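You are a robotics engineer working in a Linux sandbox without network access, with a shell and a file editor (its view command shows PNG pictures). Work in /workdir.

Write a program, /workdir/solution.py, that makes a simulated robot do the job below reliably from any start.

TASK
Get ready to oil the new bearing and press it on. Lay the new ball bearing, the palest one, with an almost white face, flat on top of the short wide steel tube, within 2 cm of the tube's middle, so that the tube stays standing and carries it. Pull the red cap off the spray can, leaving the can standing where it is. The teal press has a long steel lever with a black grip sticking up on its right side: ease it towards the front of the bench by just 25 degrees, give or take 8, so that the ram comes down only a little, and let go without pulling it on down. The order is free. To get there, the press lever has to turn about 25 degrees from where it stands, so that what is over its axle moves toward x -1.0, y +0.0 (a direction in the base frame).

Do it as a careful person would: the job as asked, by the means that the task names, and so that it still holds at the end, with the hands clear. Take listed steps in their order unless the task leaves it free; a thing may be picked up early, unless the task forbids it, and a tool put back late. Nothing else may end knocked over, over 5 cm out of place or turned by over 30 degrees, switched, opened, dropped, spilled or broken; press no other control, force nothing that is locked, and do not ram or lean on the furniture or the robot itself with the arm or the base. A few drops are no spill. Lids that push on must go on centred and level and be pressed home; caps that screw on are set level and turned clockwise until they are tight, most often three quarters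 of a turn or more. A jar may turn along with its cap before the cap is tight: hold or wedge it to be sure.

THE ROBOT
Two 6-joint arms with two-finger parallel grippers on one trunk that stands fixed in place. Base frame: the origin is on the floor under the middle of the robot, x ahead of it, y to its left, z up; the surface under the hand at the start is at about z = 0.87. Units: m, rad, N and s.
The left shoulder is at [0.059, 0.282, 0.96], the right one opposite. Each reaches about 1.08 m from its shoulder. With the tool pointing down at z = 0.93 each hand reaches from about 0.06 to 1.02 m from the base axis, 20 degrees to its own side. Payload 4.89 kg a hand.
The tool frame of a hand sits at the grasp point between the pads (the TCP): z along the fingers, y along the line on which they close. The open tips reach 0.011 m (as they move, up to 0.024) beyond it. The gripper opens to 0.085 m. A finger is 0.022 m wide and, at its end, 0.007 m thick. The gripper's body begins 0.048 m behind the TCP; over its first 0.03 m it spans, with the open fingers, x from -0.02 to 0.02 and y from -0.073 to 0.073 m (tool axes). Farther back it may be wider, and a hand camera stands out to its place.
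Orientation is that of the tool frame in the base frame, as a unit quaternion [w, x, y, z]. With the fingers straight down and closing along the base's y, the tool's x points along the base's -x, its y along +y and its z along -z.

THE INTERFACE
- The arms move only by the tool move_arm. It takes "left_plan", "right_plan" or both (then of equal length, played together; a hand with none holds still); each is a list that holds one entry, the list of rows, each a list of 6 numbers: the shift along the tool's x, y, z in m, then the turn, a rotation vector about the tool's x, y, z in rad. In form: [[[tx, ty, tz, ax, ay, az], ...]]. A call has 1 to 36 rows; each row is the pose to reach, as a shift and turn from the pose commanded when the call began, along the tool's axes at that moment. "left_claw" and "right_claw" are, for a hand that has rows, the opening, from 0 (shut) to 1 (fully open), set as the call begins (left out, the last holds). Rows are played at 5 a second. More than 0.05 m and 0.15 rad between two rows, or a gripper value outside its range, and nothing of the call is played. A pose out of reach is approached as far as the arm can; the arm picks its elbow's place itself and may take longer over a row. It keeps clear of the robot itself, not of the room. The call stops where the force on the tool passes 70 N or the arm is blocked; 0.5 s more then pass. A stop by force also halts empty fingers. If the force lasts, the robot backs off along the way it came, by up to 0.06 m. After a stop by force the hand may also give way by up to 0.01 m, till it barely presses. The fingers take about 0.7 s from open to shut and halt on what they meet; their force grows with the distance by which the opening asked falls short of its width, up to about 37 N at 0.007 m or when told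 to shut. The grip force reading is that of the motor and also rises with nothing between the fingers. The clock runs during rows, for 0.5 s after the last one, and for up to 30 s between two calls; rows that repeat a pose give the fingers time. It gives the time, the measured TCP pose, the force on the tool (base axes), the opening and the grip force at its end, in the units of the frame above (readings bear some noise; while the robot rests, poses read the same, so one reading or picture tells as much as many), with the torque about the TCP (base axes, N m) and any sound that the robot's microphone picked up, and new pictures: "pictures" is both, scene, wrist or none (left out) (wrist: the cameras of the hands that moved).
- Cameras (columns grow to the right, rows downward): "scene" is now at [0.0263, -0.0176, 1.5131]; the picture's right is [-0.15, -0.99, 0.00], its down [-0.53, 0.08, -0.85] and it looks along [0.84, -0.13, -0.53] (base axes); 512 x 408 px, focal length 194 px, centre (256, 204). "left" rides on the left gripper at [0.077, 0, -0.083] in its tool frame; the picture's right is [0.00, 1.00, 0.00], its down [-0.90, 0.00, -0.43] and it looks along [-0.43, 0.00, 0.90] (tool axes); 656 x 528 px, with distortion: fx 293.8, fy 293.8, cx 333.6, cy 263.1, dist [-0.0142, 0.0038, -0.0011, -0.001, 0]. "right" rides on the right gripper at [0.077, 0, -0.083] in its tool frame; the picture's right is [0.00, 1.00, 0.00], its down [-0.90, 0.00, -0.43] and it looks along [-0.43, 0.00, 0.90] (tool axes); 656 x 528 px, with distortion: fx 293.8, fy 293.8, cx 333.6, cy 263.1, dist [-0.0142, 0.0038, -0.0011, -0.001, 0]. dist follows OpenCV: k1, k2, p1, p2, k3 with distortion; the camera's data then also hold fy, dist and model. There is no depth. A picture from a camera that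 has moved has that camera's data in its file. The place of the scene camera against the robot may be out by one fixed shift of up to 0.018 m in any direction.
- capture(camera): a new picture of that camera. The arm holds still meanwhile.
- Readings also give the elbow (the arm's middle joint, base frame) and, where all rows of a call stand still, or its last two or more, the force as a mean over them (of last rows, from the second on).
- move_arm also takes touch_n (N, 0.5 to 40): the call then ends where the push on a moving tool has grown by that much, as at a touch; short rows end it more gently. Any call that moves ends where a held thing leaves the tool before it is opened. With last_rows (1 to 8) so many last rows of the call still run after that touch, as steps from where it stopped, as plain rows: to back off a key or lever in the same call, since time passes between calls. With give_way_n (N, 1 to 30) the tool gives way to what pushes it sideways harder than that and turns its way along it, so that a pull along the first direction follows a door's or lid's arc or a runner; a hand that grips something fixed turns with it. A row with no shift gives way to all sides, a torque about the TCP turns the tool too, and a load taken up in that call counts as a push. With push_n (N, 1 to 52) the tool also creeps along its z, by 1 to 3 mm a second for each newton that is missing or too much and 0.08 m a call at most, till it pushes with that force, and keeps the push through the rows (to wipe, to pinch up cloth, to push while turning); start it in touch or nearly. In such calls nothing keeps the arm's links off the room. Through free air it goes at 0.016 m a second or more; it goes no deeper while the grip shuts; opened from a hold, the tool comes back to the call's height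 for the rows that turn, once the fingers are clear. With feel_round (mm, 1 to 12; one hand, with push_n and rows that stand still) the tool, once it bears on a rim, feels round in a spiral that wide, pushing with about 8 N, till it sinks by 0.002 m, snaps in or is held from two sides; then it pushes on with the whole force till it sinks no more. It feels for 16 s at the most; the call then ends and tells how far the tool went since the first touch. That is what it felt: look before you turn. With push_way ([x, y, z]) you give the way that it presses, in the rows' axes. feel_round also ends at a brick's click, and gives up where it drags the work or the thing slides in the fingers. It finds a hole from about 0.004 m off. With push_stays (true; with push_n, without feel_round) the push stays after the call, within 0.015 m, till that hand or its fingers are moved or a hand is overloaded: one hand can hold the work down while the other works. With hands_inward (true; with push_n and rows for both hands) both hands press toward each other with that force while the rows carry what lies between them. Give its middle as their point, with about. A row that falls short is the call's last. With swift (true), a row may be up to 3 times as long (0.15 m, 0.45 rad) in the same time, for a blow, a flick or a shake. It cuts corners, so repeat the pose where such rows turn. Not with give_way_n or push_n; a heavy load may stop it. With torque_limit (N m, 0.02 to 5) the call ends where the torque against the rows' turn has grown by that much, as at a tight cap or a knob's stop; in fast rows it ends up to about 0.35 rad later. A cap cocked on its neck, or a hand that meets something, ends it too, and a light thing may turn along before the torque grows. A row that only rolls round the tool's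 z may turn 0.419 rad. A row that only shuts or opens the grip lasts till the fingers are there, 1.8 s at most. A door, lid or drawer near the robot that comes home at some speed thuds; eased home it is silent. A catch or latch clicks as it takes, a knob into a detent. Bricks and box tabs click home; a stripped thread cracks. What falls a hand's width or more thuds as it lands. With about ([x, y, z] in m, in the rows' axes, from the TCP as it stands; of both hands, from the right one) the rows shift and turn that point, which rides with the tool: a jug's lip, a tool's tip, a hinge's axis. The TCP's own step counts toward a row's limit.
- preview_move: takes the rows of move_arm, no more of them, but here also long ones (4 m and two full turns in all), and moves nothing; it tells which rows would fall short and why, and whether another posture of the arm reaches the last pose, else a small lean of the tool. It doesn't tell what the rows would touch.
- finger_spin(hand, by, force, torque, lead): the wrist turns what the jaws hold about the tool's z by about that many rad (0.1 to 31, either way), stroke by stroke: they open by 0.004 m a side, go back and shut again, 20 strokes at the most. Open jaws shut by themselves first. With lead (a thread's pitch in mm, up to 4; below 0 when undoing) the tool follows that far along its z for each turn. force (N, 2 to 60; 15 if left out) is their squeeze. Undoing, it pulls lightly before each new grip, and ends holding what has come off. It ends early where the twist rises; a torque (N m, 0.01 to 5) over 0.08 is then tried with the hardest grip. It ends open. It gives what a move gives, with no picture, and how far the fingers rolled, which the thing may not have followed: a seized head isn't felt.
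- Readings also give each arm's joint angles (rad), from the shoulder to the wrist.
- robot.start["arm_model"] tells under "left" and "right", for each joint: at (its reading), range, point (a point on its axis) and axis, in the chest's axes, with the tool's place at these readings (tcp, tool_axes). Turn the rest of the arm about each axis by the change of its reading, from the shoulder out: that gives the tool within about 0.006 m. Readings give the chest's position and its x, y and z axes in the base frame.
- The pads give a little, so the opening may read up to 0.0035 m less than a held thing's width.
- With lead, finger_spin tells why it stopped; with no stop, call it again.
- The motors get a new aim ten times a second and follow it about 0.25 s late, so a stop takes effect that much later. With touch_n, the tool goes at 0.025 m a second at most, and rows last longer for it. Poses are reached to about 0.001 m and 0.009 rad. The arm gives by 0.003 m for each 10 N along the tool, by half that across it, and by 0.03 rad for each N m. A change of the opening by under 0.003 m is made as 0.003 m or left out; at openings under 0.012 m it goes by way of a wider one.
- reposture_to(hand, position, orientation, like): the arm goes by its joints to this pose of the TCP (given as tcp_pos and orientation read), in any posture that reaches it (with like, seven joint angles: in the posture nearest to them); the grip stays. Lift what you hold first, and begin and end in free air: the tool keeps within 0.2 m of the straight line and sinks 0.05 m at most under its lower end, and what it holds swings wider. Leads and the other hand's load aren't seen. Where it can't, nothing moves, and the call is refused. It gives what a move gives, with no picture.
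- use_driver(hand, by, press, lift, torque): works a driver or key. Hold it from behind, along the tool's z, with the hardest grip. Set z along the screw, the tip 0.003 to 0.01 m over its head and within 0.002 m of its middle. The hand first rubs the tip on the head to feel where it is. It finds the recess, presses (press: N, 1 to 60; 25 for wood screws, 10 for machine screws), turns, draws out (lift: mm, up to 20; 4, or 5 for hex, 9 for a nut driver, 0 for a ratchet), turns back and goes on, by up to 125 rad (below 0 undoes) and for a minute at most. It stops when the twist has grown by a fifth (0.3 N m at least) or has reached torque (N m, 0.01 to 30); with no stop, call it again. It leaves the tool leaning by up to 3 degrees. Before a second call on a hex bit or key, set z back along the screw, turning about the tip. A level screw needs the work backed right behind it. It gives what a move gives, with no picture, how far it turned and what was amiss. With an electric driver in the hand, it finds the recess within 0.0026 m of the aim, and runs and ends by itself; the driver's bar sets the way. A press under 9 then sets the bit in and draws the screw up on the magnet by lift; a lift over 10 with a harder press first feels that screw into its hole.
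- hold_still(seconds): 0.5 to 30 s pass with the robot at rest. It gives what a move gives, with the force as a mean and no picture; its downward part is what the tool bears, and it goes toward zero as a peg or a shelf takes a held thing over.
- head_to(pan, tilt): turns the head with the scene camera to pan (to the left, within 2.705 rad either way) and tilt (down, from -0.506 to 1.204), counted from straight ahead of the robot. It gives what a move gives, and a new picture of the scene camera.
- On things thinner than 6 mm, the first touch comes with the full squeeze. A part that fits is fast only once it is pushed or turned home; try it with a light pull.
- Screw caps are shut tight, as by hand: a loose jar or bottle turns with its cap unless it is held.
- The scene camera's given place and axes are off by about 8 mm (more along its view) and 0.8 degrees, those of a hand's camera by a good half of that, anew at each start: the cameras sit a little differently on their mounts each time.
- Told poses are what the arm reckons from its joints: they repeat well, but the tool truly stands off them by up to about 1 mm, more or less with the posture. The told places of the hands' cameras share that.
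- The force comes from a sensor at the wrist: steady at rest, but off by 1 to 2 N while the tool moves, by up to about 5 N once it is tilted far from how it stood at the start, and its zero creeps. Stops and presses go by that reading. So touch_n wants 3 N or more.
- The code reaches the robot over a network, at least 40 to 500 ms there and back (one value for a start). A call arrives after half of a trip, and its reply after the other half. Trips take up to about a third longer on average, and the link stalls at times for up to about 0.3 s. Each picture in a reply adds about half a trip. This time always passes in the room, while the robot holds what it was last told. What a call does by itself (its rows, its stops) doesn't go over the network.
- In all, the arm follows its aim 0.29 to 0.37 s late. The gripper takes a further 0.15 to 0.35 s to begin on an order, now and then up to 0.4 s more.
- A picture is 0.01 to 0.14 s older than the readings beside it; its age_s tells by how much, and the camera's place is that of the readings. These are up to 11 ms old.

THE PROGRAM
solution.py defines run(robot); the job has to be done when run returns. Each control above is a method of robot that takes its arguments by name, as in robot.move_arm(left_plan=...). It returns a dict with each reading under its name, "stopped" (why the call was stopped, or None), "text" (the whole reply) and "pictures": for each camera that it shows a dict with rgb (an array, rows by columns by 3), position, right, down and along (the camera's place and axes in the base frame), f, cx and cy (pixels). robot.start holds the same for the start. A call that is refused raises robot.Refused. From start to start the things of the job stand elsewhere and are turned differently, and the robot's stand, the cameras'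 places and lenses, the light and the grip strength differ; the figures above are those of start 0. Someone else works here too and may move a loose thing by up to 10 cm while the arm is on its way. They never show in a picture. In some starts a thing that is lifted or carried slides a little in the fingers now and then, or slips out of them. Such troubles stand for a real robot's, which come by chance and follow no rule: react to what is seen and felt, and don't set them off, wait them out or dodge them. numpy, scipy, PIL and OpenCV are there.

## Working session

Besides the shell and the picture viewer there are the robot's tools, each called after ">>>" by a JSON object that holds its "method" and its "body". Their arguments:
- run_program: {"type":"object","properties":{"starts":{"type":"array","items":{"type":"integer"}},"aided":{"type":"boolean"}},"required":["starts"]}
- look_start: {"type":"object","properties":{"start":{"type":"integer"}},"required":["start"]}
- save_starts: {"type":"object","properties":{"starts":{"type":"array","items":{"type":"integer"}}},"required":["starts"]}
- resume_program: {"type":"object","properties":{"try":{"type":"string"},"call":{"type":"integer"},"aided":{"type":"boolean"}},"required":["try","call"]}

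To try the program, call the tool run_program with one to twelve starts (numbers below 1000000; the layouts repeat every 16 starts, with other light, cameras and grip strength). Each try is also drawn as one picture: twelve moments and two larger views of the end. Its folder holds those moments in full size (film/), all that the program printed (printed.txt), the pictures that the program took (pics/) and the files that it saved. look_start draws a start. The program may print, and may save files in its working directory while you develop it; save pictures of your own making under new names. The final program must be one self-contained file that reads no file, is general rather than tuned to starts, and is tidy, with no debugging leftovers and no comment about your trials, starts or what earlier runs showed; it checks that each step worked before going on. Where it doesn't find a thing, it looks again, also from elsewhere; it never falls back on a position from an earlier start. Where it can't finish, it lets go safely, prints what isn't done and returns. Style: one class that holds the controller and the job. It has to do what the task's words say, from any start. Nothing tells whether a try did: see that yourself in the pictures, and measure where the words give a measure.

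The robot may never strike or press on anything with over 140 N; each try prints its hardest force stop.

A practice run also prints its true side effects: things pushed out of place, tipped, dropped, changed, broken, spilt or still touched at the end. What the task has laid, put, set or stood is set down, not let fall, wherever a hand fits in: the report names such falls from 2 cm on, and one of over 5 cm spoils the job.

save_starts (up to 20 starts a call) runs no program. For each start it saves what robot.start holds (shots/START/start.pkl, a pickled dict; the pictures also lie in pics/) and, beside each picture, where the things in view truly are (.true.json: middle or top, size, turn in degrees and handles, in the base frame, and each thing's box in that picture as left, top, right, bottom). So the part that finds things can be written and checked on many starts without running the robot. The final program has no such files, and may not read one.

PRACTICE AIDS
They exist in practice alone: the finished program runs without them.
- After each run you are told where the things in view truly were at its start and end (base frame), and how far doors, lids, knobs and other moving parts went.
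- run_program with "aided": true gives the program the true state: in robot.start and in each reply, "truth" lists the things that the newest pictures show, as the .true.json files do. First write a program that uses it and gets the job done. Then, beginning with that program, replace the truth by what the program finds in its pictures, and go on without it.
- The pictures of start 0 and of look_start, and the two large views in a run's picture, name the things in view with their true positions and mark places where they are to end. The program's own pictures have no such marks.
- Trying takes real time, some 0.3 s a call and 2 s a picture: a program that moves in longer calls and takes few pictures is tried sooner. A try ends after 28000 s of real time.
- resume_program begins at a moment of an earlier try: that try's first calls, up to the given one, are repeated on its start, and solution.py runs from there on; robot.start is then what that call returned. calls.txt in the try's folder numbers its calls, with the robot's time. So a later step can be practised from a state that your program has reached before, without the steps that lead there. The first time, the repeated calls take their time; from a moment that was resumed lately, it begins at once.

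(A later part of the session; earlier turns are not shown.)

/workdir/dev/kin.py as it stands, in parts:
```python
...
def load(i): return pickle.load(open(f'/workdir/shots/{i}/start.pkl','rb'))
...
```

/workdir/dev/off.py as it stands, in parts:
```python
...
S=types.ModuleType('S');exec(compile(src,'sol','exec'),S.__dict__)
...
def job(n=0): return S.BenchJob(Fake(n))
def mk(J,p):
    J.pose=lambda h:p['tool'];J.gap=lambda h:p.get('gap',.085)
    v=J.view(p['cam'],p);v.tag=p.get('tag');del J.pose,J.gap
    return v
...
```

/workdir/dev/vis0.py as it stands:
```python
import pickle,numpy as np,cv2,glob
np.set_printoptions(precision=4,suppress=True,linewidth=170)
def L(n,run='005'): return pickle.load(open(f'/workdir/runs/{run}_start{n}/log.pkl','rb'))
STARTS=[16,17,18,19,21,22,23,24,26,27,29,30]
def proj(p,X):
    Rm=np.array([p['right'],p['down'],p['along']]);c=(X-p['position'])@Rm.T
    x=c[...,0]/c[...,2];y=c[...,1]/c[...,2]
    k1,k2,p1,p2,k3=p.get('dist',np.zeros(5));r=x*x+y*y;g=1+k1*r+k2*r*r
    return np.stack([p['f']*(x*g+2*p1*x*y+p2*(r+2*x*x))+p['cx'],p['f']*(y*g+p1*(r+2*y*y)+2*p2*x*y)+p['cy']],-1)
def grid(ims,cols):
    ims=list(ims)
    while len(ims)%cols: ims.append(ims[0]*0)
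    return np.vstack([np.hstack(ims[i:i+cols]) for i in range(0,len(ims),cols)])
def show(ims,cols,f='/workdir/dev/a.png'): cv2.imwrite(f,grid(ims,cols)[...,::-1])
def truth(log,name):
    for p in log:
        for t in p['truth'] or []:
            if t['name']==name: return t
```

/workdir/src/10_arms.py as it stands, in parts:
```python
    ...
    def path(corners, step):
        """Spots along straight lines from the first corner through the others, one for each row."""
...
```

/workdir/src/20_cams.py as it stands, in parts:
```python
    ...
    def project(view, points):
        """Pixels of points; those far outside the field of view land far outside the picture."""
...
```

>>> {"method": "run_program", "body": {"starts": [96,97,98,99,100,101,102,103,104,105,106,107]}}

```text
start 96: the program ran to its end; ended at 215 s after 103 calls; force stops 0; side effects: none; picture: runs/014_start96/film.png
truly, at the start (base frame, m): new bearing middle [0.637, 0.37, 0.882], turned -120.0 degrees; wide drift tube middle [0.367, 0.001, 0.89], turned 18.0 degrees; penetrating oil can middle [0.512, 0.111, 0.951], turned 146.0 degrees; press lever middle [0.925, -0.428, 1.402], turned to 0.0 degrees (shut 0.0, open 190.0); lid middle [0.512, 0.111, 1.023], turned 146.0 degrees; press ram middle [0.83, -0.37, 1.325], slid to 0.0 (shut 0.0, open 0.112); narrow drift tube middle [0.63, -0.2, 0.9], turned -90.0 degrees; safety goggles middle [0.371, -0.324, 0.907], turned -78.0 degrees; long bolt middle [0.658, 0.244, 0.884], turned 131.0 degrees; grub screw middle [0.635, 0.211, 0.879], turned 131.0 degrees; inner ring middle [0.637, 0.37, 0.882], turned to 0.0 degrees (shut 0.0, open 360.0); pulley screw middle [0.664, 0.201, 0.885], turned -90.0 degrees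; long bolt middle [0.665, 0.233, 0.882], turned 13.0 degrees; rubber foot middle [0.635, 0.179, 0.882], turned -90.0 degrees; belt pulley middle [0.664, 0.201, 0.884], turned -90.0 degrees; long bolt middle [0.685, 0.249, 0.884], turned -3.0 degrees
truly, at the end (base frame, m): new bearing middle [0.366, 0.003, 0.915], turned -75.0 degrees; wide drift tube middle [0.367, 0.001, 0.89], turned 18.0 degrees; penetrating oil can middle [0.513, 0.111, 0.951], turned 146.0 degrees; press lever middle [0.866, -0.428, 1.41], turned to 24.2 degrees (shut 0.0, open 190.0); rubber mallet middle [0.54, -0.42, 0.899], turned -82.0 degrees; safety goggles middle [0.371, -0.324, 0.907], turned -78.0 degrees; motor end shield middle [0.701, 0.502, 0.916], turned -49.0 degrees; old bearing middle [0.688, 0.457, 0.882], turned -70.0 degrees; steel parts dish middle [0.7, -0.57, 0.891], turned -90.0 degrees; press ram middle [0.83, -0.37, 1.311], slid to 0.0139 (shut 0.0, open 0.112)
truly, parts that move: press lever turns from 0 (shut) to 190 (open) degrees: 0 at the start, 0 to 24.2 on the way, 24.2 at the end; press ram slides from 0 (shut) to 112 (open) mm: 0 at the start, 0 to 13.9 on the way, 13.9 at the end; inner ring turns from 0 (shut) to 360 (open) degrees: 0 at the start, -0.1 to 0 on the way, -0.1 at the end; inner ring turns from 0 (shut) to 360 (open) degrees: 0 at the start, 0 to 0 on the way, 0 at the end; inner ring turns from 0 (shut) to 360 (open) degrees: 0 at the start, 0 to 0 on the way, 0 at the end; inner ring turns from 0 (shut) to 360 (open) degrees: -0.1 at the start, -0.1 to -0.1 on the way, -0.1 at the end
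All three steps are done.

start 97: the program ran to its end; ended at 249 s after 102 calls; force stops 0; side effects: none; picture: runs/014_start97/film.png
truly, at the start (base frame, m): new bearing middle [0.587, 0.42, 0.882], turned -120.0 degrees; wide drift tube middle [0.292, -0.06, 0.89], turned -175.0 degrees; penetrating oil can middle [0.348, 0.095, 0.951], turned 58.0 degrees; press lever middle [0.875, -0.378, 1.402], turned to 0.0 degrees (shut 0.0, open 190.0); press ram middle [0.78, -0.32, 1.325], slid to 0.0 (shut 0.0, open 0.112); lid middle [0.348, 0.095, 1.023], turned 58.0 degrees; pulley screw middle [0.614, 0.251, 0.885], turned -90.0 degrees; long bolt middle [0.608, 0.294, 0.884], turned 131.0 degrees; rubber foot middle [0.585, 0.229, 0.882], turned -90.0 degrees; belt pulley middle [0.614, 0.251, 0.884], turned -90.0 degrees; long bolt middle [0.615, 0.283, 0.882], turned 13.0 degrees; narrow drift tube middle [0.58, -0.15, 0.9], turned -90.0 degrees; long bolt middle [0.616, 0.274, 0.88], turned 147.0 degrees; long bolt middle [0.635, 0.299, 0.884], turned -3.0 degrees; short screw middle [0.631, 0.264, 0.881], turned 75.0 degrees; short driver bit middle [0.647, 0.242, 0.886], turned 61.0 degrees
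truly, at the end (base frame, m): new bearing middle [0.292, -0.062, 0.915], turned -120.0 degrees; wide drift tube middle [0.292, -0.06, 0.89], turned -175.0 degrees; penetrating oil can middle [0.349, 0.094, 0.951], turned 59.0 degrees; press lever middle [0.816, -0.378, 1.41], turned to 24.1 degrees (shut 0.0, open 190.0); rubber mallet middle [0.49, -0.37, 0.899], turned -82.0 degrees; motor end shield middle [0.651, 0.552, 0.916], turned -49.0 degrees; old bearing middle [0.638, 0.507, 0.882], turned -70.0 degrees; steel parts dish middle [0.65, -0.52, 0.891], turned -90.0 degrees; safety goggles middle [0.32, -0.27, 0.907], turned -80.0 degrees; press ram middle [0.78, -0.32, 1.311], slid to 0.0139 (shut 0.0, open 0.112)
truly, parts that move: press lever turns from 0 (shut) to 190 (open) degrees: 0 at the start, 0 to 24.1 on the way, 24.1 at the end; press ram slides from 0 (shut) to 112 (open) mm: 0 at the start, 0 to 13.9 on the way, 13.9 at the end; inner ring turns from 0 (shut) to 360 (open) degrees: 0 at the start, 0 to 0 on the way, 0 at the end; inner ring turns from 0 (shut) to 360 (open) degrees: 0 at the start, 0 to 0 on the way, 0 at the end; inner ring turns from 0 (shut) to 360 (open) degrees: 0 at the start, 0 to 0 on the way, 0 at the end; inner ring turns from 0 (shut) to 360 (open) degrees: 0 at the start, 0 to 0 on the way, 0 at the end
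All three steps are done.

start 98: the program ran to its end; ended at 237 s after 103 calls; force stops 0; side effects: none; picture: runs/014_start98/film.png
truly, at the start (base frame, m): new bearing middle [0.587, 0.37, 0.882], turned -120.0 degrees; wide drift tube middle [0.357, 0.034, 0.89], turned -10.0 degrees; penetrating oil can middle [0.393, -0.043, 0.951], turned 66.0 degrees; press lever middle [0.875, -0.428, 1.402], turned to 0.0 degrees (shut 0.0, open 190.0); press ram middle [0.78, -0.37, 1.325], slid to 0.0 (shut 0.0, open 0.112); lid middle [0.393, -0.043, 1.023], turned 66.0 degrees; narrow drift tube middle [0.58, -0.2, 0.9], turned -90.0 degrees; long bolt middle [0.608, 0.244, 0.884], turned 131.0 degrees; pulley screw middle [0.614, 0.201, 0.885], turned -90.0 degrees; grub screw middle [0.585, 0.211, 0.879], turned 131.0 degrees; long bolt middle [0.615, 0.233, 0.882], turned 13.0 degrees; inner ring middle [0.587, 0.37, 0.882], turned to 0.0 degrees (shut 0.0, open 360.0); long bolt middle [0.635, 0.249, 0.884], turned -3.0 degrees; belt pulley middle [0.614, 0.201, 0.884], turned -90.0 degrees; rubber foot middle [0.585, 0.179, 0.882], turned -90.0 degrees; long bolt middle [0.616, 0.224, 0.88], turned 147.0 degrees
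truly, at the end (base frame, m): new bearing middle [0.358, 0.032, 0.915], turned -102.0 degrees; wide drift tube middle [0.357, 0.034, 0.89], turned -10.0 degrees; penetrating oil can middle [0.392, -0.042, 0.951], turned 66.0 degrees; press lever middle [0.815, -0.428, 1.41], turned to 24.3 degrees (shut 0.0, open 190.0); rubber mallet middle [0.49, -0.42, 0.899], turned -82.0 degrees; safety goggles middle [0.32, -0.32, 0.907], turned -80.0 degrees; motor end shield middle [0.651, 0.502, 0.916], turned -49.0 degrees; press ram middle [0.78, -0.37, 1.311], slid to 0.014 (shut 0.0, open 0.112); old bearing middle [0.638, 0.457, 0.882], turned -70.0 degrees; steel parts dish middle [0.65, -0.57, 0.891], turned -90.0 degrees
truly, parts that move: press lever turns from 0 (shut) to 190 (open) degrees: 0 at the start, 0 to 24.3 on the way, 24.3 at the end; press ram slides from 0 (shut) to 112 (open) mm: 0 at the start, 0 to 14 on the way, 14 at the end; inner ring turns from 0 (shut) to 360 (open) degrees: 0 at the start, 0 to 0 on the way, -0 at the end; inner ring turns from 0 (shut) to 360 (open) degrees: 0 at the start, 0 to 0 on the way, 0 at the end; inner ring turns from 0 (shut) to 360 (open) degrees: 0 at the start, 0 to 0 on the way, 0 at the end; inner ring turns from 0 (shut) to 360 (open) degrees: -0 at the start, -0 to -0 on the way, -0 at the end
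All three steps are done.

start 99: the program ran to its end; ended at 214 s after 101 calls; force stops 0; side effects: none; picture: runs/014_start99/film.png
truly, at the start (base frame, m): new bearing middle [0.587, 0.42, 0.882], turned -120.0 degrees; wide drift tube middle [0.28, -0.008, 0.89], turned 141.0 degrees; penetrating oil can middle [0.448, 0.006, 0.951], turned -50.0 degrees; press lever middle [0.875, -0.378, 1.402], turned to 0.0 degrees (shut 0.0, open 190.0); press ram middle [0.78, -0.32, 1.325], slid to 0.0 (shut 0.0, open 0.112); lid middle [0.448, 0.006, 1.023], turned -50.0 degrees; pulley screw middle [0.614, 0.251, 0.885], turned -90.0 degrees; long bolt middle [0.608, 0.294, 0.884], turned 131.0 degrees; rubber foot middle [0.585, 0.229, 0.882], turned -90.0 degrees; belt pulley middle [0.614, 0.251, 0.884], turned -90.0 degrees; long bolt middle [0.615, 0.283, 0.882], turned 13.0 degrees; narrow drift tube middle [0.58, -0.15, 0.9], turned -90.0 degrees; long bolt middle [0.616, 0.274, 0.88], turned 147.0 degrees; long bolt middle [0.635, 0.299, 0.884], turned -3.0 degrees; short screw middle [0.631, 0.264, 0.881], turned 75.0 degrees; short driver bit middle [0.647, 0.242, 0.886], turned 61.0 degrees
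truly, at the end (base frame, m): new bearing middle [0.282, -0.009, 0.915], turned -118.0 degrees; wide drift tube middle [0.28, -0.008, 0.89], turned 141.0 degrees; penetrating oil can middle [0.449, 0.006, 0.951], turned -49.0 degrees; press lever middle [0.816, -0.378, 1.41], turned to 24.0 degrees (shut 0.0, open 190.0); rubber mallet middle [0.49, -0.37, 0.899], turned -82.0 degrees; motor end shield middle [0.651, 0.552, 0.916], turned -49.0 degrees; old bearing middle [0.638, 0.507, 0.882], turned -70.0 degrees; steel parts dish middle [0.65, -0.52, 0.891], turned -90.0 degrees; safety goggles middle [0.32, -0.27, 0.907], turned -80.0 degrees; press ram middle [0.78, -0.32, 1.311], slid to 0.0138 (shut 0.0, open 0.112); long bolt middle [0.608, 0.294, 0.884], turned 131.0 degrees; long bolt middle [0.615, 0.283, 0.882], turned 13.0 degrees; grub screw middle [0.585, 0.261, 0.879], turned 131.0 degrees
truly, parts that move: press lever turns from 0 (shut) to 190 (open) degrees: 0 at the start, 0 to 24 on the way, 24 at the end; press ram slides from 0 (shut) to 112 (open) mm: 0 at the start, 0 to 13.8 on the way, 13.8 at the end; inner ring turns from 0 (shut) to 360 (open) degrees: 0 at the start, 0 to 0 on the way, -0 at the end; inner ring turns from 0 (shut) to 360 (open) degrees: 0 at the start, 0 to 0 on the way, 0 at the end; inner ring turns from 0 (shut) to 360 (open) degrees: 0 at the start, 0 to 0 on the way, 0 at the end; inner ring turns from 0 (shut) to 360 (open) degrees: -0 at the start, -0 to -0 on the way, -0 at the end
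At 69 s: what the right hand carried has slipped out.
All three steps are done.

start 100: the program ran to its end; ended at 204 s after 102 calls; force stops 0; side effects: none; picture: runs/014_start100/film.png
truly, at the start (base frame, m): new bearing middle [0.587, 0.37, 0.882], turned -120.0 degrees; wide drift tube middle [0.283, -0.072, 0.89], turned -50.0 degrees; penetrating oil can middle [0.438, 0.111, 0.951], turned 81.0 degrees; press lever middle [0.875, -0.428, 1.402], turned to 0.0 degrees (shut 0.0, open 190.0); lid middle [0.438, 0.111, 1.023], turned 81.0 degrees; press ram middle [0.78, -0.37, 1.325], slid to 0.0 (shut 0.0, open 0.112); narrow drift tube middle [0.58, -0.2, 0.9], turned -90.0 degrees; long bolt middle [0.608, 0.244, 0.884], turned 131.0 degrees; pulley screw middle [0.614, 0.201, 0.885], turned -90.0 degrees; grub screw middle [0.585, 0.211, 0.879], turned 131.0 degrees; long bolt middle [0.615, 0.233, 0.882], turned 13.0 degrees; inner ring middle [0.587, 0.37, 0.882], turned to 0.0 degrees (shut 0.0, open 360.0); long bolt middle [0.635, 0.249, 0.884], turned -3.0 degrees; belt pulley middle [0.614, 0.201, 0.884], turned -90.0 degrees; rubber foot middle [0.585, 0.179, 0.882], turned -90.0 degrees; long bolt middle [0.616, 0.224, 0.88], turned 147.0 degrees
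truly, at the end (base frame, m): new bearing middle [0.281, -0.07, 0.915], turned -106.0 degrees; wide drift tube middle [0.283, -0.072, 0.89], turned -50.0 degrees; penetrating oil can middle [0.438, 0.111, 0.951], turned 81.0 degrees; press lever middle [0.816, -0.428, 1.41], turned to 24.2 degrees (shut 0.0, open 190.0); rubber mallet middle [0.49, -0.42, 0.899], turned -82.0 degrees; motor end shield middle [0.651, 0.502, 0.916], turned -49.0 degrees; safety goggles middle [0.32, -0.32, 0.907], turned -80.0 degrees; press ram middle [0.78, -0.37, 1.311], slid to 0.0139 (shut 0.0, open 0.112); old bearing middle [0.638, 0.457, 0.882], turned -70.0 degrees; steel parts dish middle [0.65, -0.57, 0.891], turned -90.0 degrees
truly, parts that move: press lever turns from 0 (shut) to 190 (open) degrees: 0 at the start, 0 to 24.2 on the way, 24.2 at the end; press ram slides from 0 (shut) to 112 (open) mm: 0 at the start, 0 to 13.9 on the way, 13.9 at the end; inner ring turns from 0 (shut) to 360 (open) degrees: 0 at the start, 0 to 0.1 on the way, 0.1 at the end; inner ring turns from 0 (shut) to 360 (open) degrees: 0 at the start, 0 to 0 on the way, 0 at the end; inner ring turns from 0 (shut) to 360 (open) degrees: 0 at the start, 0 to 0 on the way, 0 at the end; inner ring turns from 0 (shut) to 360 (open) degrees: 0.1 at the start, 0.1 to 0.1 on the way, 0.1 at the end
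All three steps are done.

start 101: the program ran to its end; ended at 578 s after 246 calls; force stops 0; side effects: none; picture: runs/014_start101/film.png
truly, at the start (base frame, m): new bearing middle [0.587, 0.37, 0.882], turned -120.0 degrees; wide drift tube middle [0.438, 0.0, 0.89], turned -163.0 degrees; penetrating oil can middle [0.268, -0.03, 0.951], turned 178.0 degrees; press lever middle [0.875, -0.428, 1.402], turned to 0.0 degrees (shut 0.0, open 190.0); press ram middle [0.78, -0.37, 1.325], slid to 0.0 (shut 0.0, open 0.112); narrow drift tube middle [0.58, -0.2, 0.9], turned -90.0 degrees; long bolt middle [0.608, 0.244, 0.884], turned 131.0 degrees; pulley screw middle [0.614, 0.201, 0.885], turned -90.0 degrees; grub screw middle [0.585, 0.211, 0.879], turned 131.0 degrees; long bolt middle [0.615, 0.233, 0.882], turned 13.0 degrees; inner ring middle [0.587, 0.37, 0.882], turned to 0.0 degrees (shut 0.0, open 360.0); long bolt middle [0.635, 0.249, 0.884], turned -3.0 degrees; belt pulley middle [0.614, 0.201, 0.884], turned -90.0 degrees; rubber foot middle [0.585, 0.179, 0.882], turned -90.0 degrees; long bolt middle [0.616, 0.224, 0.88], turned 147.0 degrees; short screw middle [0.631, 0.214, 0.881], turned 75.0 degrees
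truly, at the end (base frame, m): new bearing middle [0.418, 0.132, 0.888], turned -175.0 degrees; wide drift tube middle [0.438, 0.0, 0.89], turned -163.0 degrees; penetrating oil can middle [0.268, -0.03, 0.951], turned 178.0 degrees; press lever middle [0.816, -0.428, 1.41], turned to 23.9 degrees (shut 0.0, open 190.0); rubber mallet middle [0.49, -0.42, 0.899], turned -82.0 degrees; safety goggles middle [0.32, -0.32, 0.907], turned -80.0 degrees; motor end shield middle [0.651, 0.502, 0.916], turned -49.0 degrees; press ram middle [0.78, -0.37, 1.311], slid to 0.0138 (shut 0.0, open 0.112); old bearing middle [0.638, 0.457, 0.882], turned -70.0 degrees; steel parts dish middle [0.65, -0.57, 0.891], turned -90.0 degrees
truly, parts that move: press lever turns from 0 (shut) to 190 (open) degrees: 0 at the start, 0 to 23.9 on the way, 23.9 at the end; press ram slides from 0 (shut) to 112 (open) mm: 0 at the start, 0 to 13.8 on the way, 13.8 at the end; inner ring turns from 0 (shut) to 360 (open) degrees: 0 at the start, 0 to 0 on the way, -0 at the end; inner ring turns from 0 (shut) to 360 (open) degrees: 0 at the start, 0 to 0 on the way, 0 at the end; inner ring turns from 0 (shut) to 360 (open) degrees: 0 at the start, 0 to 0 on the way, 0 at the end
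At 201 s: what the left hand carried has slipped out.
At 287 s: the new bearing is not to be seen.
At 376 s: the new bearing is not to be seen.
At 465 s: the new bearing is not to be seen.
At 553 s: the new bearing is not to be seen.
Not done: laying the bearing on the tube

start 102: the program ran to its end; ended at 218 s after 103 calls; force stops 0; side effects: none; picture: runs/014_start102/film.png
truly, at the start (base frame, m): new bearing middle [0.637, 0.37, 0.882], turned -120.0 degrees; wide drift tube middle [0.468, -0.143, 0.89], turned -27.0 degrees; penetrating oil can middle [0.475, 0.064, 0.951], turned -29.0 degrees; press lever middle [0.925, -0.428, 1.402], turned to 0.0 degrees (shut 0.0, open 190.0); lid middle [0.475, 0.064, 1.023], turned -29.0 degrees; press ram middle [0.83, -0.37, 1.325], slid to 0.0 (shut 0.0, open 0.112); narrow drift tube middle [0.63, -0.2, 0.9], turned -90.0 degrees; safety goggles middle [0.371, -0.324, 0.907], turned -78.0 degrees; long bolt middle [0.658, 0.244, 0.884], turned 131.0 degrees; grub screw middle [0.635, 0.211, 0.879], turned 131.0 degrees; inner ring middle [0.637, 0.37, 0.882], turned to 0.0 degrees (shut 0.0, open 360.0); pulley screw middle [0.664, 0.201, 0.885], turned -90.0 degrees; long bolt middle [0.665, 0.233, 0.882], turned 13.0 degrees; rubber foot middle [0.635, 0.179, 0.882], turned -90.0 degrees; belt pulley middle [0.664, 0.201, 0.884], turned -90.0 degrees; long bolt middle [0.685, 0.249, 0.884], turned -3.0 degrees
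truly, at the end (base frame, m): new bearing middle [0.465, -0.144, 0.915], turned -135.0 degrees; wide drift tube middle [0.468, -0.143, 0.89], turned -27.0 degrees; penetrating oil can middle [0.476, 0.064, 0.951], turned -29.0 degrees; press lever middle [0.866, -0.428, 1.41], turned to 24.0 degrees (shut 0.0, open 190.0); rubber mallet middle [0.54, -0.42, 0.899], turned -82.0 degrees; safety goggles middle [0.371, -0.324, 0.907], turned -78.0 degrees; motor end shield middle [0.701, 0.502, 0.916], turned -49.0 degrees; old bearing middle [0.688, 0.457, 0.882], turned -70.0 degrees; steel parts dish middle [0.7, -0.57, 0.891], turned -90.0 degrees; press ram middle [0.83, -0.37, 1.311], slid to 0.0138 (shut 0.0, open 0.112)
truly, parts that move: press lever turns from 0 (shut) to 190 (open) degrees: 0 at the start, 0 to 24 on the way, 24 at the end; press ram slides from 0 (shut) to 112 (open) mm: 0 at the start, 0 to 13.8 on the way, 13.8 at the end; inner ring turns from 0 (shut) to 360 (open) degrees: 0 at the start, -0.1 to 0 on the way, -0.1 at the end; inner ring turns from 0 (shut) to 360 (open) degrees: 0 at the start, 0 to 0 on the way, 0 at the end; inner ring turns from 0 (shut) to 360 (open) degrees: 0 at the start, 0 to 0 on the way, 0 at the end; inner ring turns from 0 (shut) to 360 (open) degrees: -0.1 at the start, -0.1 to -0.1 on the way, -0.1 at the end
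All three steps are done.

start 103: the program ran to its end; ended at 215 s after 102 calls; force stops 0; side effects: none; picture: runs/014_start103/film.png
truly, at the start (base frame, m): new bearing middle [0.587, 0.37, 0.882], turned -120.0 degrees; wide drift tube middle [0.255, -0.097, 0.89], turned 138.0 degrees; penetrating oil can middle [0.437, -0.063, 0.951], turned 15.0 degrees; press lever middle [0.875, -0.428, 1.402], turned to 0.0 degrees (shut 0.0, open 190.0); press ram middle [0.78, -0.37, 1.325], slid to 0.0 (shut 0.0, open 0.112); lid middle [0.437, -0.063, 1.023], turned 15.0 degrees; narrow drift tube middle [0.58, -0.2, 0.9], turned -90.0 degrees; long bolt middle [0.608, 0.244, 0.884], turned 131.0 degrees; pulley screw middle [0.614, 0.201, 0.885], turned -90.0 degrees; grub screw middle [0.585, 0.211, 0.879], turned 131.0 degrees; long bolt middle [0.615, 0.233, 0.882], turned 13.0 degrees; inner ring middle [0.587, 0.37, 0.882], turned to 0.0 degrees (shut 0.0, open 360.0); long bolt middle [0.635, 0.249, 0.884], turned -3.0 degrees; belt pulley middle [0.614, 0.201, 0.884], turned -90.0 degrees; rubber foot middle [0.585, 0.179, 0.882], turned -90.0 degrees; long bolt middle [0.616, 0.224, 0.88], turned 147.0 degrees
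truly, at the end (base frame, m): new bearing middle [0.254, -0.095, 0.915], turned -120.0 degrees; wide drift tube middle [0.255, -0.097, 0.89], turned 138.0 degrees; penetrating oil can middle [0.437, -0.063, 0.951], turned 14.0 degrees; press lever middle [0.815, -0.428, 1.41], turned to 24.2 degrees (shut 0.0, open 190.0); rubber mallet middle [0.49, -0.42, 0.899], turned -82.0 degrees; safety goggles middle [0.32, -0.32, 0.907], turned -80.0 degrees; motor end shield middle [0.651, 0.502, 0.916], turned -49.0 degrees; press ram middle [0.78, -0.37, 1.311], slid to 0.014 (shut 0.0, open 0.112); old bearing middle [0.638, 0.457, 0.882], turned -70.0 degrees; steel parts dish middle [0.65, -0.57, 0.891], turned -90.0 degrees
truly, parts that move: press lever turns from 0 (shut) to 190 (open) degrees: 0 at the start, 0 to 24.2 on the way, 24.2 at the end; press ram slides from 0 (shut) to 112 (open) mm: 0 at the start, 0 to 14 on the way, 14 at the end; inner ring turns from 0 (shut) to 360 (open) degrees: 0 at the start, 0 to 0 on the way, 0 at the end; inner ring turns from 0 (shut) to 360 (open) degrees: 0 at the start, 0 to 0 on the way, 0 at the end; inner ring turns from 0 (shut) to 360 (open) degrees: 0 at the start, 0 to 0 on the way, 0 at the end
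All three steps are done.

start 104: the program ran to its end; ended at 213 s after 103 calls; force stops 0; side effects: none; picture: runs/014_start104/film.png
truly, at the start (base frame, m): new bearing middle [0.587, 0.42, 0.882], turned -120.0 degrees; wide drift tube middle [0.47, -0.042, 0.89], turned 92.0 degrees; penetrating oil can middle [0.374, -0.033, 0.951], turned 32.0 degrees; press lever middle [0.875, -0.378, 1.402], turned to 0.0 degrees (shut 0.0, open 190.0); press ram middle [0.78, -0.32, 1.325], slid to 0.0 (shut 0.0, open 0.112); lid middle [0.374, -0.033, 1.023], turned 32.0 degrees; pulley screw middle [0.614, 0.251, 0.885], turned -90.0 degrees; long bolt middle [0.608, 0.294, 0.884], turned 131.0 degrees; rubber foot middle [0.585, 0.229, 0.882], turned -90.0 degrees; narrow drift tube middle [0.58, -0.15, 0.9], turned -90.0 degrees; belt pulley middle [0.614, 0.251, 0.884], turned -90.0 degrees; long bolt middle [0.615, 0.283, 0.882], turned 13.0 degrees; long bolt middle [0.616, 0.274, 0.88], turned 147.0 degrees; long bolt middle [0.635, 0.299, 0.884], turned -3.0 degrees; short driver bit middle [0.647, 0.242, 0.886], turned 61.0 degrees; rubber mallet middle [0.49, -0.37, 0.899], turned -82.0 degrees
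truly, at the end (base frame, m): new bearing middle [0.468, -0.042, 0.915], turned -120.0 degrees; wide drift tube middle [0.47, -0.042, 0.89], turned 92.0 degrees; penetrating oil can middle [0.373, -0.033, 0.951], turned 31.0 degrees; press lever middle [0.816, -0.378, 1.41], turned to 24.1 degrees (shut 0.0, open 190.0); rubber mallet middle [0.49, -0.37, 0.899], turned -82.0 degrees; motor end shield middle [0.651, 0.552, 0.916], turned -49.0 degrees; old bearing middle [0.638, 0.507, 0.882], turned -70.0 degrees; steel parts dish middle [0.65, -0.52, 0.891], turned -90.0 degrees; safety goggles middle [0.32, -0.27, 0.907], turned -80.0 degrees; press ram middle [0.78, -0.32, 1.311], slid to 0.0139 (shut 0.0, open 0.112); long bolt middle [0.608, 0.294, 0.884], turned 131.0 degrees; long bolt middle [0.635, 0.299, 0.884], turned -3.0 degrees; long bolt middle [0.615, 0.283, 0.882], turned 13.0 degrees; grub screw middle [0.585, 0.261, 0.879], turned 131.0 degrees
truly, parts that move: press lever turns from 0 (shut) to 190 (open) degrees: 0 at the start, 0 to 24.1 on the way, 24.1 at the end; press ram slides from 0 (shut) to 112 (open) mm: 0 at the start, 0 to 13.9 on the way, 13.9 at the end; inner ring turns from 0 (shut) to 360 (open) degrees: 0 at the start, 0 to 0 on the way, -0 at the end; inner ring turns from 0 (shut) to 360 (open) degrees: 0 at the start, 0 to 0 on the way, -0 at the end; inner ring turns from 0 (shut) to 360 (open) degrees: 0 at the start, 0 to 0 on the way, 0 at the end
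All three steps are done.

start 105: the program ran to its end; ended at 216 s after 102 calls; force stops 0; side effects: none; picture: runs/014_start105/film.png
truly, at the start (base frame, m): new bearing middle [0.587, 0.42, 0.882], turned -120.0 degrees; wide drift tube middle [0.288, 0.026, 0.89], turned 104.0 degrees; penetrating oil can middle [0.422, -0.049, 0.951], turned 3.0 degrees; press lever middle [0.875, -0.378, 1.402], turned to 0.0 degrees (shut 0.0, open 190.0); press ram middle [0.78, -0.32, 1.325], slid to 0.0 (shut 0.0, open 0.112); lid middle [0.422, -0.049, 1.023], turned 3.0 degrees; pulley screw middle [0.614, 0.251, 0.885], turned -90.0 degrees; long bolt middle [0.608, 0.294, 0.884], turned 131.0 degrees; rubber foot middle [0.585, 0.229, 0.882], turned -90.0 degrees; belt pulley middle [0.614, 0.251, 0.884], turned -90.0 degrees; long bolt middle [0.615, 0.283, 0.882], turned 13.0 degrees; narrow drift tube middle [0.58, -0.15, 0.9], turned -90.0 degrees; long bolt middle [0.616, 0.274, 0.88], turned 147.0 degrees; long bolt middle [0.635, 0.299, 0.884], turned -3.0 degrees; short screw middle [0.631, 0.264, 0.881], turned 75.0 degrees; short driver bit middle [0.647, 0.242, 0.886], turned 61.0 degrees
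truly, at the end (base frame, m): new bearing middle [0.288, 0.025, 0.915], turned -134.0 degrees; wide drift tube middle [0.288, 0.026, 0.89], turned 104.0 degrees; penetrating oil can middle [0.423, -0.05, 0.951], turned 4.0 degrees; press lever middle [0.816, -0.378, 1.41], turned to 24.0 degrees (shut 0.0, open 190.0); rubber mallet middle [0.49, -0.37, 0.899], turned -82.0 degrees; motor end shield middle [0.651, 0.552, 0.916], turned -49.0 degrees; old bearing middle [0.638, 0.507, 0.882], turned -70.0 degrees; steel parts dish middle [0.65, -0.52, 0.891], turned -90.0 degrees; safety goggles middle [0.32, -0.27, 0.907], turned -80.0 degrees; press ram middle [0.78, -0.32, 1.311], slid to 0.0139 (shut 0.0, open 0.112); long bolt middle [0.608, 0.294, 0.884], turned 131.0 degrees; long bolt middle [0.635, 0.299, 0.884], turned -3.0 degrees; long bolt middle [0.615, 0.283, 0.882], turned 13.0 degrees; grub screw middle [0.585, 0.261, 0.879], turned 131.0 degrees
truly, parts that move: press lever turns from 0 (shut) to 190 (open) degrees: 0 at the start, 0 to 24 on the way, 24 at the end; press ram slides from 0 (shut) to 112 (open) mm: 0 at the start, 0 to 13.9 on the way, 13.9 at the end; inner ring turns from 0 (shut) to 360 (open) degrees: 0 at the start, 0 to 0 on the way, 0 at the end; inner ring turns from 0 (shut) to 360 (open) degrees: 0 at the start, 0 to 0 on the way, 0 at the end; inner ring turns from 0 (shut) to 360 (open) degrees: 0 at the start, 0 to 0 on the way, 0 at the end; inner ring turns from 0 (shut) to 360 (open) degrees: 0 at the start, 0 to 0 on the way, 0 at the end
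All three steps are done.

start 106: the program ran to its end; ended at 210 s after 102 calls; force stops 0; side effects: none; picture: runs/014_start106/film.png
truly, at the start (base frame, m): new bearing middle [0.587, 0.37, 0.882], turned -120.0 degrees; wide drift tube middle [0.314, -0.036, 0.89], turned 34.0 degrees; penetrating oil can middle [0.361, 0.056, 0.951], turned -173.0 degrees; press lever middle [0.875, -0.428, 1.402], turned to 0.0 degrees (shut 0.0, open 190.0); press ram middle [0.78, -0.37, 1.325], slid to 0.0 (shut 0.0, open 0.112); lid middle [0.361, 0.056, 1.023], turned -173.0 degrees; narrow drift tube middle [0.58, -0.2, 0.9], turned -90.0 degrees; long bolt middle [0.608, 0.244, 0.884], turned 131.0 degrees; pulley screw middle [0.614, 0.201, 0.885], turned -90.0 degrees; grub screw middle [0.585, 0.211, 0.879], turned 131.0 degrees; long bolt middle [0.615, 0.233, 0.882], turned 13.0 degrees; inner ring middle [0.587, 0.37, 0.882], turned to 0.0 degrees (shut 0.0, open 360.0); long bolt middle [0.635, 0.249, 0.884], turned -3.0 degrees; belt pulley middle [0.614, 0.201, 0.884], turned -90.0 degrees; rubber foot middle [0.585, 0.179, 0.882], turned -90.0 degrees; long bolt middle [0.616, 0.224, 0.88], turned 147.0 degrees
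truly, at the end (base frame, m): new bearing middle [0.313, -0.038, 0.915], turned -120.0 degrees; wide drift tube middle [0.314, -0.036, 0.89], turned 34.0 degrees; penetrating oil can middle [0.36, 0.056, 0.951], turned -174.0 degrees; press lever middle [0.815, -0.428, 1.41], turned to 24.3 degrees (shut 0.0, open 190.0); rubber mallet middle [0.49, -0.42, 0.899], turned -82.0 degrees; safety goggles middle [0.32, -0.32, 0.907], turned -80.0 degrees; motor end shield middle [0.651, 0.502, 0.916], turned -49.0 degrees; press ram middle [0.78, -0.37, 1.311], slid to 0.014 (shut 0.0, open 0.112); old bearing middle [0.638, 0.457, 0.882], turned -70.0 degrees; steel parts dish middle [0.65, -0.57, 0.891], turned -90.0 degrees
truly, parts that move: press lever turns from 0 (shut) to 190 (open) degrees: 0 at the start, 0 to 24.3 on the way, 24.3 at the end; press ram slides from 0 (shut) to 112 (open) mm: 0 at the start, 0 to 14 on the way, 14 at the end; inner ring turns from 0 (shut) to 360 (open) degrees: 0 at the start, -0.2 to 0 on the way, -0.2 at the end; inner ring turns from 0 (shut) to 360 (open) degrees: 0 at the start, 0 to 0 on the way, 0 at the end; inner ring turns from 0 (shut) to 360 (open) degrees: 0 at the start, 0 to 0 on the way, 0 at the end; inner ring turns from 0 (shut) to 360 (open) degrees: -0.2 at the start, -0.2 to -0.2 on the way, -0.2 at the end
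All three steps are done.

start 107: the program ran to its end; ended at 214 s after 102 calls; force stops 0; side effects: none; picture: runs/014_start107/film.png
truly, at the start (base frame, m): new bearing middle [0.587, 0.42, 0.882], turned -120.0 degrees; wide drift tube middle [0.411, -0.083, 0.89], turned -119.0 degrees; penetrating oil can middle [0.343, 0.016, 0.951], turned -121.0 degrees; press lever middle [0.875, -0.378, 1.402], turned to 0.0 degrees (shut 0.0, open 190.0); press ram middle [0.78, -0.32, 1.325], slid to 0.0 (shut 0.0, open 0.112); pulley screw middle [0.614, 0.251, 0.885], turned -90.0 degrees; long bolt middle [0.608, 0.294, 0.884], turned 131.0 degrees; rubber foot middle [0.585, 0.229, 0.882], turned -90.0 degrees; narrow drift tube middle [0.58, -0.15, 0.9], turned -90.0 degrees; belt pulley middle [0.614, 0.251, 0.884], turned -90.0 degrees; long bolt middle [0.615, 0.283, 0.882], turned 13.0 degrees; long bolt middle [0.616, 0.274, 0.88], turned 147.0 degrees; long bolt middle [0.635, 0.299, 0.884], turned -3.0 degrees; short driver bit middle [0.647, 0.242, 0.886], turned 61.0 degrees; lid middle [0.343, 0.016, 1.023], turned -121.0 degrees; rubber mallet middle [0.49, -0.37, 0.899], turned -82.0 degrees
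truly, at the end (base frame, m): new bearing middle [0.411, -0.084, 0.915], turned -120.0 degrees; wide drift tube middle [0.411, -0.083, 0.89], turned -119.0 degrees; penetrating oil can middle [0.343, 0.016, 0.951], turned -121.0 degrees; press lever middle [0.816, -0.378, 1.41], turned to 24.2 degrees (shut 0.0, open 190.0); rubber mallet middle [0.49, -0.37, 0.899], turned -82.0 degrees; motor end shield middle [0.651, 0.552, 0.916], turned -49.0 degrees; old bearing middle [0.638, 0.507, 0.882], turned -70.0 degrees; steel parts dish middle [0.65, -0.52, 0.891], turned -90.0 degrees; safety goggles middle [0.32, -0.27, 0.907], turned -80.0 degrees; press ram middle [0.78, -0.32, 1.311], slid to 0.0139 (shut 0.0, open 0.112); grub screw middle [0.585, 0.261, 0.879], turned 131.0 degrees
truly, parts that move: press lever turns from 0 (shut) to 190 (open) degrees: 0 at the start, 0 to 24.2 on the way, 24.2 at the end; press ram slides from 0 (shut) to 112 (open) mm: 0 at the start, 0 to 13.9 on the way, 13.9 at the end; inner ring turns from 0 (shut) to 360 (open) degrees: 0 at the start, 0 to 0 on the way, -0 at the end; inner ring turns from 0 (shut) to 360 (open) degrees: 0 at the start, 0 to 0 on the way, -0 at the end; inner ring turns from 0 (shut) to 360 (open) degrees: 0 at the start, 0 to 0 on the way, 0 at the end
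All three steps are done.
```

View /workdir/runs/014_start101/film.png

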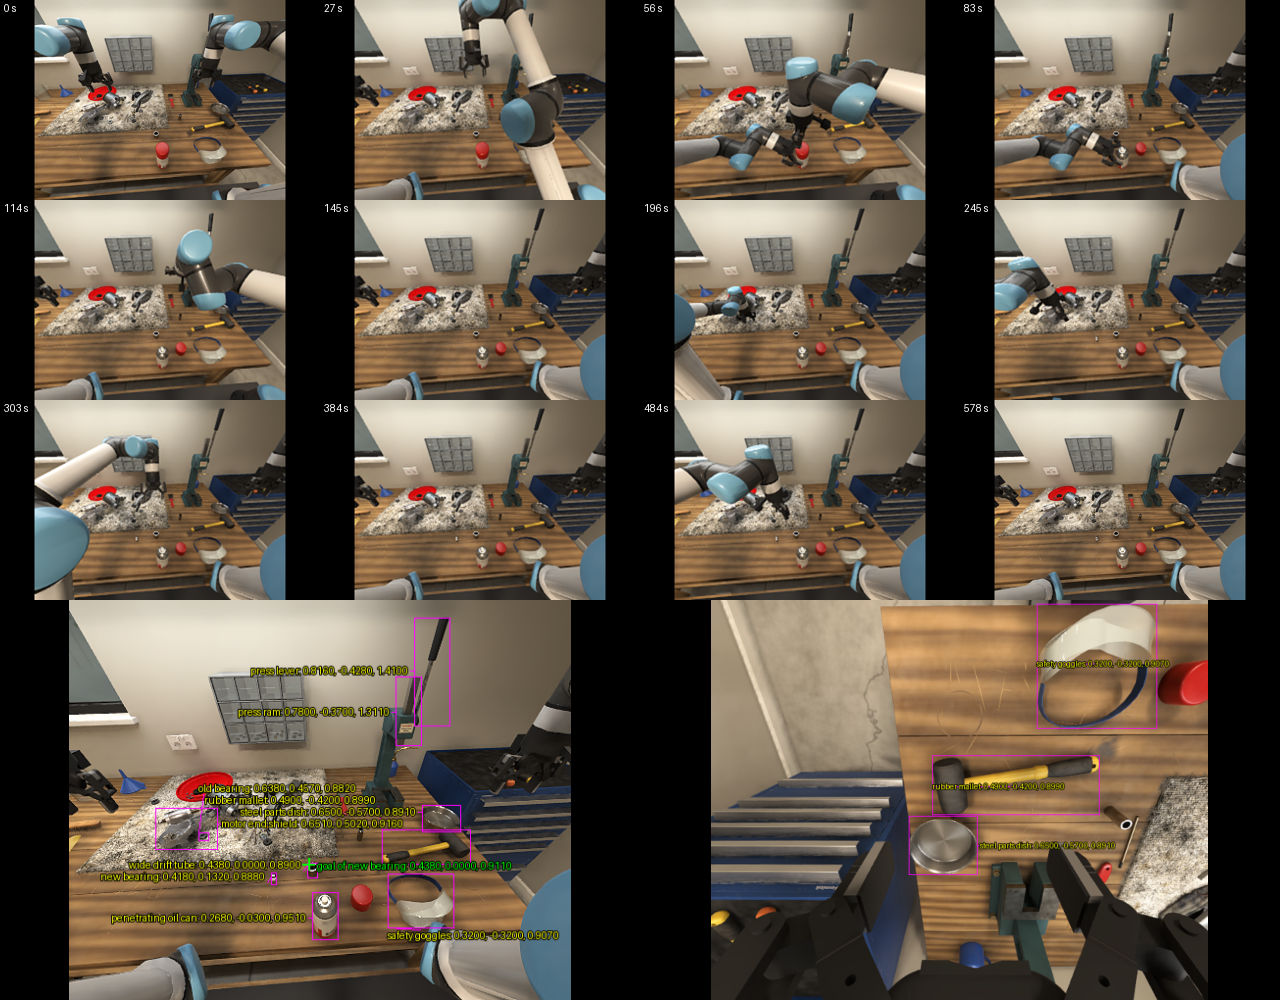

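```bash
cd /workdir/runs/014_start101; ls; ls pics | head -100 | tr '\n' ' '; sed -n 85,125p calls.txt | cut -c1-200; cat ../../dev/dbg.py ../../dev/off.py
```

```text
calls.txt
film
film.png
pics
printed.txt
solution.py
000_left.json 000_left.png 000_right.json 000_right.png 000_scene.json 000_scene.png 002_left.json 002_left.png 003_right.json 003_right.png 006_left.json 006_left.png 007_right.json 007_right.png 009_left.json 009_left.png 010_right.json 010_right.png 016_right.json 016_right.png 019_right.json 019_right.png 021_right.json 021_right.png 024_right.json 024_right.png 027_right.json 027_right.png 029_right.json 029_right.png 032_right.json 032_right.png 036_right.json 036_right.png 054_right.json 054_right.png 057_right.json 057_right.png 059_right.json 059_right.png 063_right.json 063_right.png 066_right.json 066_right.png 068_right.json 068_right.png 071_right.json 071_right.png 084_right.json 084_right.png 086_right.json 086_right.png 090_left.json 090_left.png 092_left.json 092_left.png 095_left.json 095_left.png 098_left.json 098_left.png 100_left.json 100_left.png 102_left.json 102_left.png 106_left.json 106_left.png 108_left.json 108_left.png 119_left.json 119_left.png 121_left.json 121_left.png 124_left.json 124_left.png 126_left.json 126_left.png 128_left.json 128_left.png 131_left.json 131_left.png 133_left.json 133_left.png 135_left.json 135_left.png 138_left.json 138_left.png 140_left.json 140_left.png 142_left.json 142_left.png 145_left.json 145_left.png 147_left.json 147_left.png 149_left.json 149_left.png 152_left.json 152_left.png 154_left.json 154_left.png 85 191.9 s move_arm
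86 194.5 s move_arm
87 195.9 s move_arm
88 197.4 s move_arm
89 201.1 s move_arm
90 205.5 s move_arm
91 207.5 s move_arm
92 211.9 s move_arm
93 212.2 s capture
94 215.6 s move_arm
95 215.9 s capture
96 219.2 s move_arm
97 219.6 s capture
98 225.2 s move_arm
99 225.5 s capture
100 228.9 s move_arm
101 229.2 s capture
102 232.6 s move_arm
103 232.9 s capture
104 238.1 s move_arm
105 238.5 s capture
106 241.8 s move_arm
107 242.2 s capture
108 245.5 s move_arm
109 245.8 s capture
110 251.5 s move_arm
111 251.8 s capture
112 255.1 s move_arm
113 255.5 s capture
114 258.8 s move_arm
115 259.2 s capture
116 265.4 s move_arm
117 265.8 s capture
118 269.1 s move_arm
119 269.4 s capture
120 272.8 s move_arm
121 273.1 s capture
122 279.9 s move_arm
123 280.3 s capture
124 283.6 s move_arm
125 283.9 s capture


import pickle as _pk, builtins as _bi, traceback as _tb
_LOG = open('log.txt', 'w', buffering=1)
_V = []
def _f(a):
    with np.printoptions(precision=4, suppress=True, linewidth=200):
        if isinstance(a, SimpleNamespace):
            return a.name if hasattr(a, 'name') else f'view{getattr(a, "n", "")}' if hasattr(a, 'rgb') else _f(list(vars(a).values()))
        if isinstance(a, (list, tuple)): return '[' + ' '.join(map(_f, a)) + ']'
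        if isinstance(a, np.ndarray): return str(a) if a.size < 12 else f'arr{a.shape}'
        if isinstance(a, (float, np.floating)): return f'{a:.4f}'
        return str(a)
def _wrap(name):
    old = getattr(BenchJob, name)
    def new(self, *a, **k):
        try: r = old(self, *a, **k)
        except Exception as e:
            _bi.print(f'{self.reading["time"]:.1f}', name, _f(a), 'RAISED', repr(e), file=_LOG); raise
        _bi.print(f'{self.reading["time"]:.1f}', name, _f(a), '->', _f(r), file=_LOG); return r
    setattr(BenchJob, name, new)
for _n in 'calibrate rings confirm paleness teal_column grip_in way_for_cap way_to_tube bearing_in_hand cap_is_off lever_is_eased bearing_is_laid find_new_bearing hold_can'.split():
    _wrap(_n)
_view = BenchJob.view
def _newview(self, hand, picture):
    v = _view(self, hand, picture); v.n = len(_V)
    _V.append(dict(picture, cam=hand, tool=v.tool, gap=v.gap, t=self.reading['time'], n=v.n))
    _bi.print(f'   view{v.n} {hand}', file=_LOG)
    return v
BenchJob.view = _newview
class _Spy:
    def __init__(s, r): s.r = r; s.start = r.start; s.Refused = r.Refused
    def __getattr__(s, n): return getattr(s.r, n)
    def move_arm(s, **k):
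        r = s.r.move_arm(**k)
        for h in HANDS:
            if h + '_plan' in k:
                _bi.print(f'{r["time"]:.1f} {h[0]} n{len(k[h + "_plan"][0])}', {a: b for a, b in k.items() if 'plan' not in a} or '', r[h + '_tcp_pos'], 'F', r['left_ft_force'], r['right_ft_force'], 'gap', r[h + '_finger_gap'], r[h + '_grip_force'],
                          r['stopped'] or '', [l for l in r['text'].split('\n') if 'heard' in l] or '', file=_LOG)
        if r['stopped']: _bi.print('   TEXT', r['text'][:260].replace('\n', ' | '), file=_LOG)
        return r
def run(robot):
    job = BenchJob(_Spy(robot))
    try: job.run()
    except Exception: _tb.print_exc(file=_LOG); print(_tb.format_exc()[-300:])
    _pk.dump(dict(views=_V, mount=job.mount, bench=job.bench), open('log.pkl', 'wb'))
import sys,glob,types,pickle,time,json
import numpy as np,cv2
from scipy.spatial.transform import Rotation as Rot
np.set_printoptions(precision=4,suppress=True,linewidth=170)
src=''.join(open(f).read() for f in sorted(glob.glob('/workdir/src/*.py')))
S=types.ModuleType('S');exec(compile(src,'sol','exec'),S.__dict__)
from vis0 import L,STARTS,show,truth,grid
class Fake:
    Refused=ValueError
    def __init__(s,n=0): s.start=pickle.load(open(f'/workdir/shots/{n%16}/start.pkl','rb'))
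def job(n=0): return S.BenchJob(Fake(n))
def mk(J,p):
    J.pose=lambda h:p['tool'];J.gap=lambda h:p.get('gap',.085)
    v=J.view(p['cam'],p);v.tag=p.get('tag');del J.pose,J.gap
    return v
def ready(n):
    J=job(n);C=pickle.load(open('/workdir/dev/cal.pkl','rb'))
    for h in('left','right'): J.mount[h]=C[n,h]
    log=L(n);return J,[mk(J,p) for p in log if p['cam']!='scene'],log
def rerun(name):
    d=pickle.load(open(glob.glob(f'/workdir/runs/{name}/log.pkl')[0],'rb'));J=job(0);J.mount=d['mount'];J.bench=d['bench']
    return J,[mk(J,p) for p in d['views']]
def sel(V,cam,*tags): return [v for v in V if v.hand==cam and v.tag in tags]
def layout(i):
    T={}
    for c in('scene','left','right'):
        for t in json.load(open(f'/workdir/shots/{i%16}/pics/000_{c}.true.json'))['things']: T[t['name']]=t
    return T
```

```bash
cd /workdir/dev; cat > y1.py <<'E'
from off import *
import os
def pics(run,cam,lo,hi):
    out=[]
    for f in sorted(glob.glob(f'/workdir/runs/{run}/pics/*_{cam}.json')):
        n=int(os.path.basename(f)[:3])
        if lo<=n<=hi:
            d=json.load(open(f));d['rgb']=cv2.imread(f[:-4]+'png')[...,::-1];d['cam']=cam;d['n']=n
            R=np.array([d['right'],d['down'],d['along']])
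            y=R[0];z=-.43*R[1]+.903*R[2];z-=y*(y@z);z/=np.linalg.norm(z);x=np.cross(y,z)
            A=np.c_[x,y,z];d['tool']=(np.array(d['position'])-A@S.CAMERA,A);out.append(d)
    return out
if __name__=='__main__':
    J=job(5);P=pics('014_start101','left',119,156);print(json.load(open('/workdir/runs/014_start101/pics/119_left.json')))
    T=np.array([.418,.132,.888]);tiles=[]
    for p in P[:15]:
        v=mk(J,p);u=J.project(v,T);M=np.array([[4,0,128-4*u[0]],[0,4,128-4*u[1]]]);tiles.append(cv2.warpAffine(p['rgb'],M,(256,256),flags=cv2.INTER_CUBIC))
    cv2.imwrite('a.png',np.vstack([np.hstack(tiles[i:i+5]) for i in(0,5,10)])[...,::-1])
E
python y1.py
```

```text
{'position': [0.3449, -0.1337, 1.2312], 'right': [-0.8189, 0.5739, -0.0049], 'down': [0.4754, 0.6831, 0.5544], 'along': [0.3214, 0.4516, -0.8322], 'f': 293.8, 'cx': 333.6, 'cy': 263.1, 'fy': 293.8, 'dist': [-0.0142, 0.0038, -0.0011, -0.001, 0], 'model': 'radial', 'age_s': 0.029}
```

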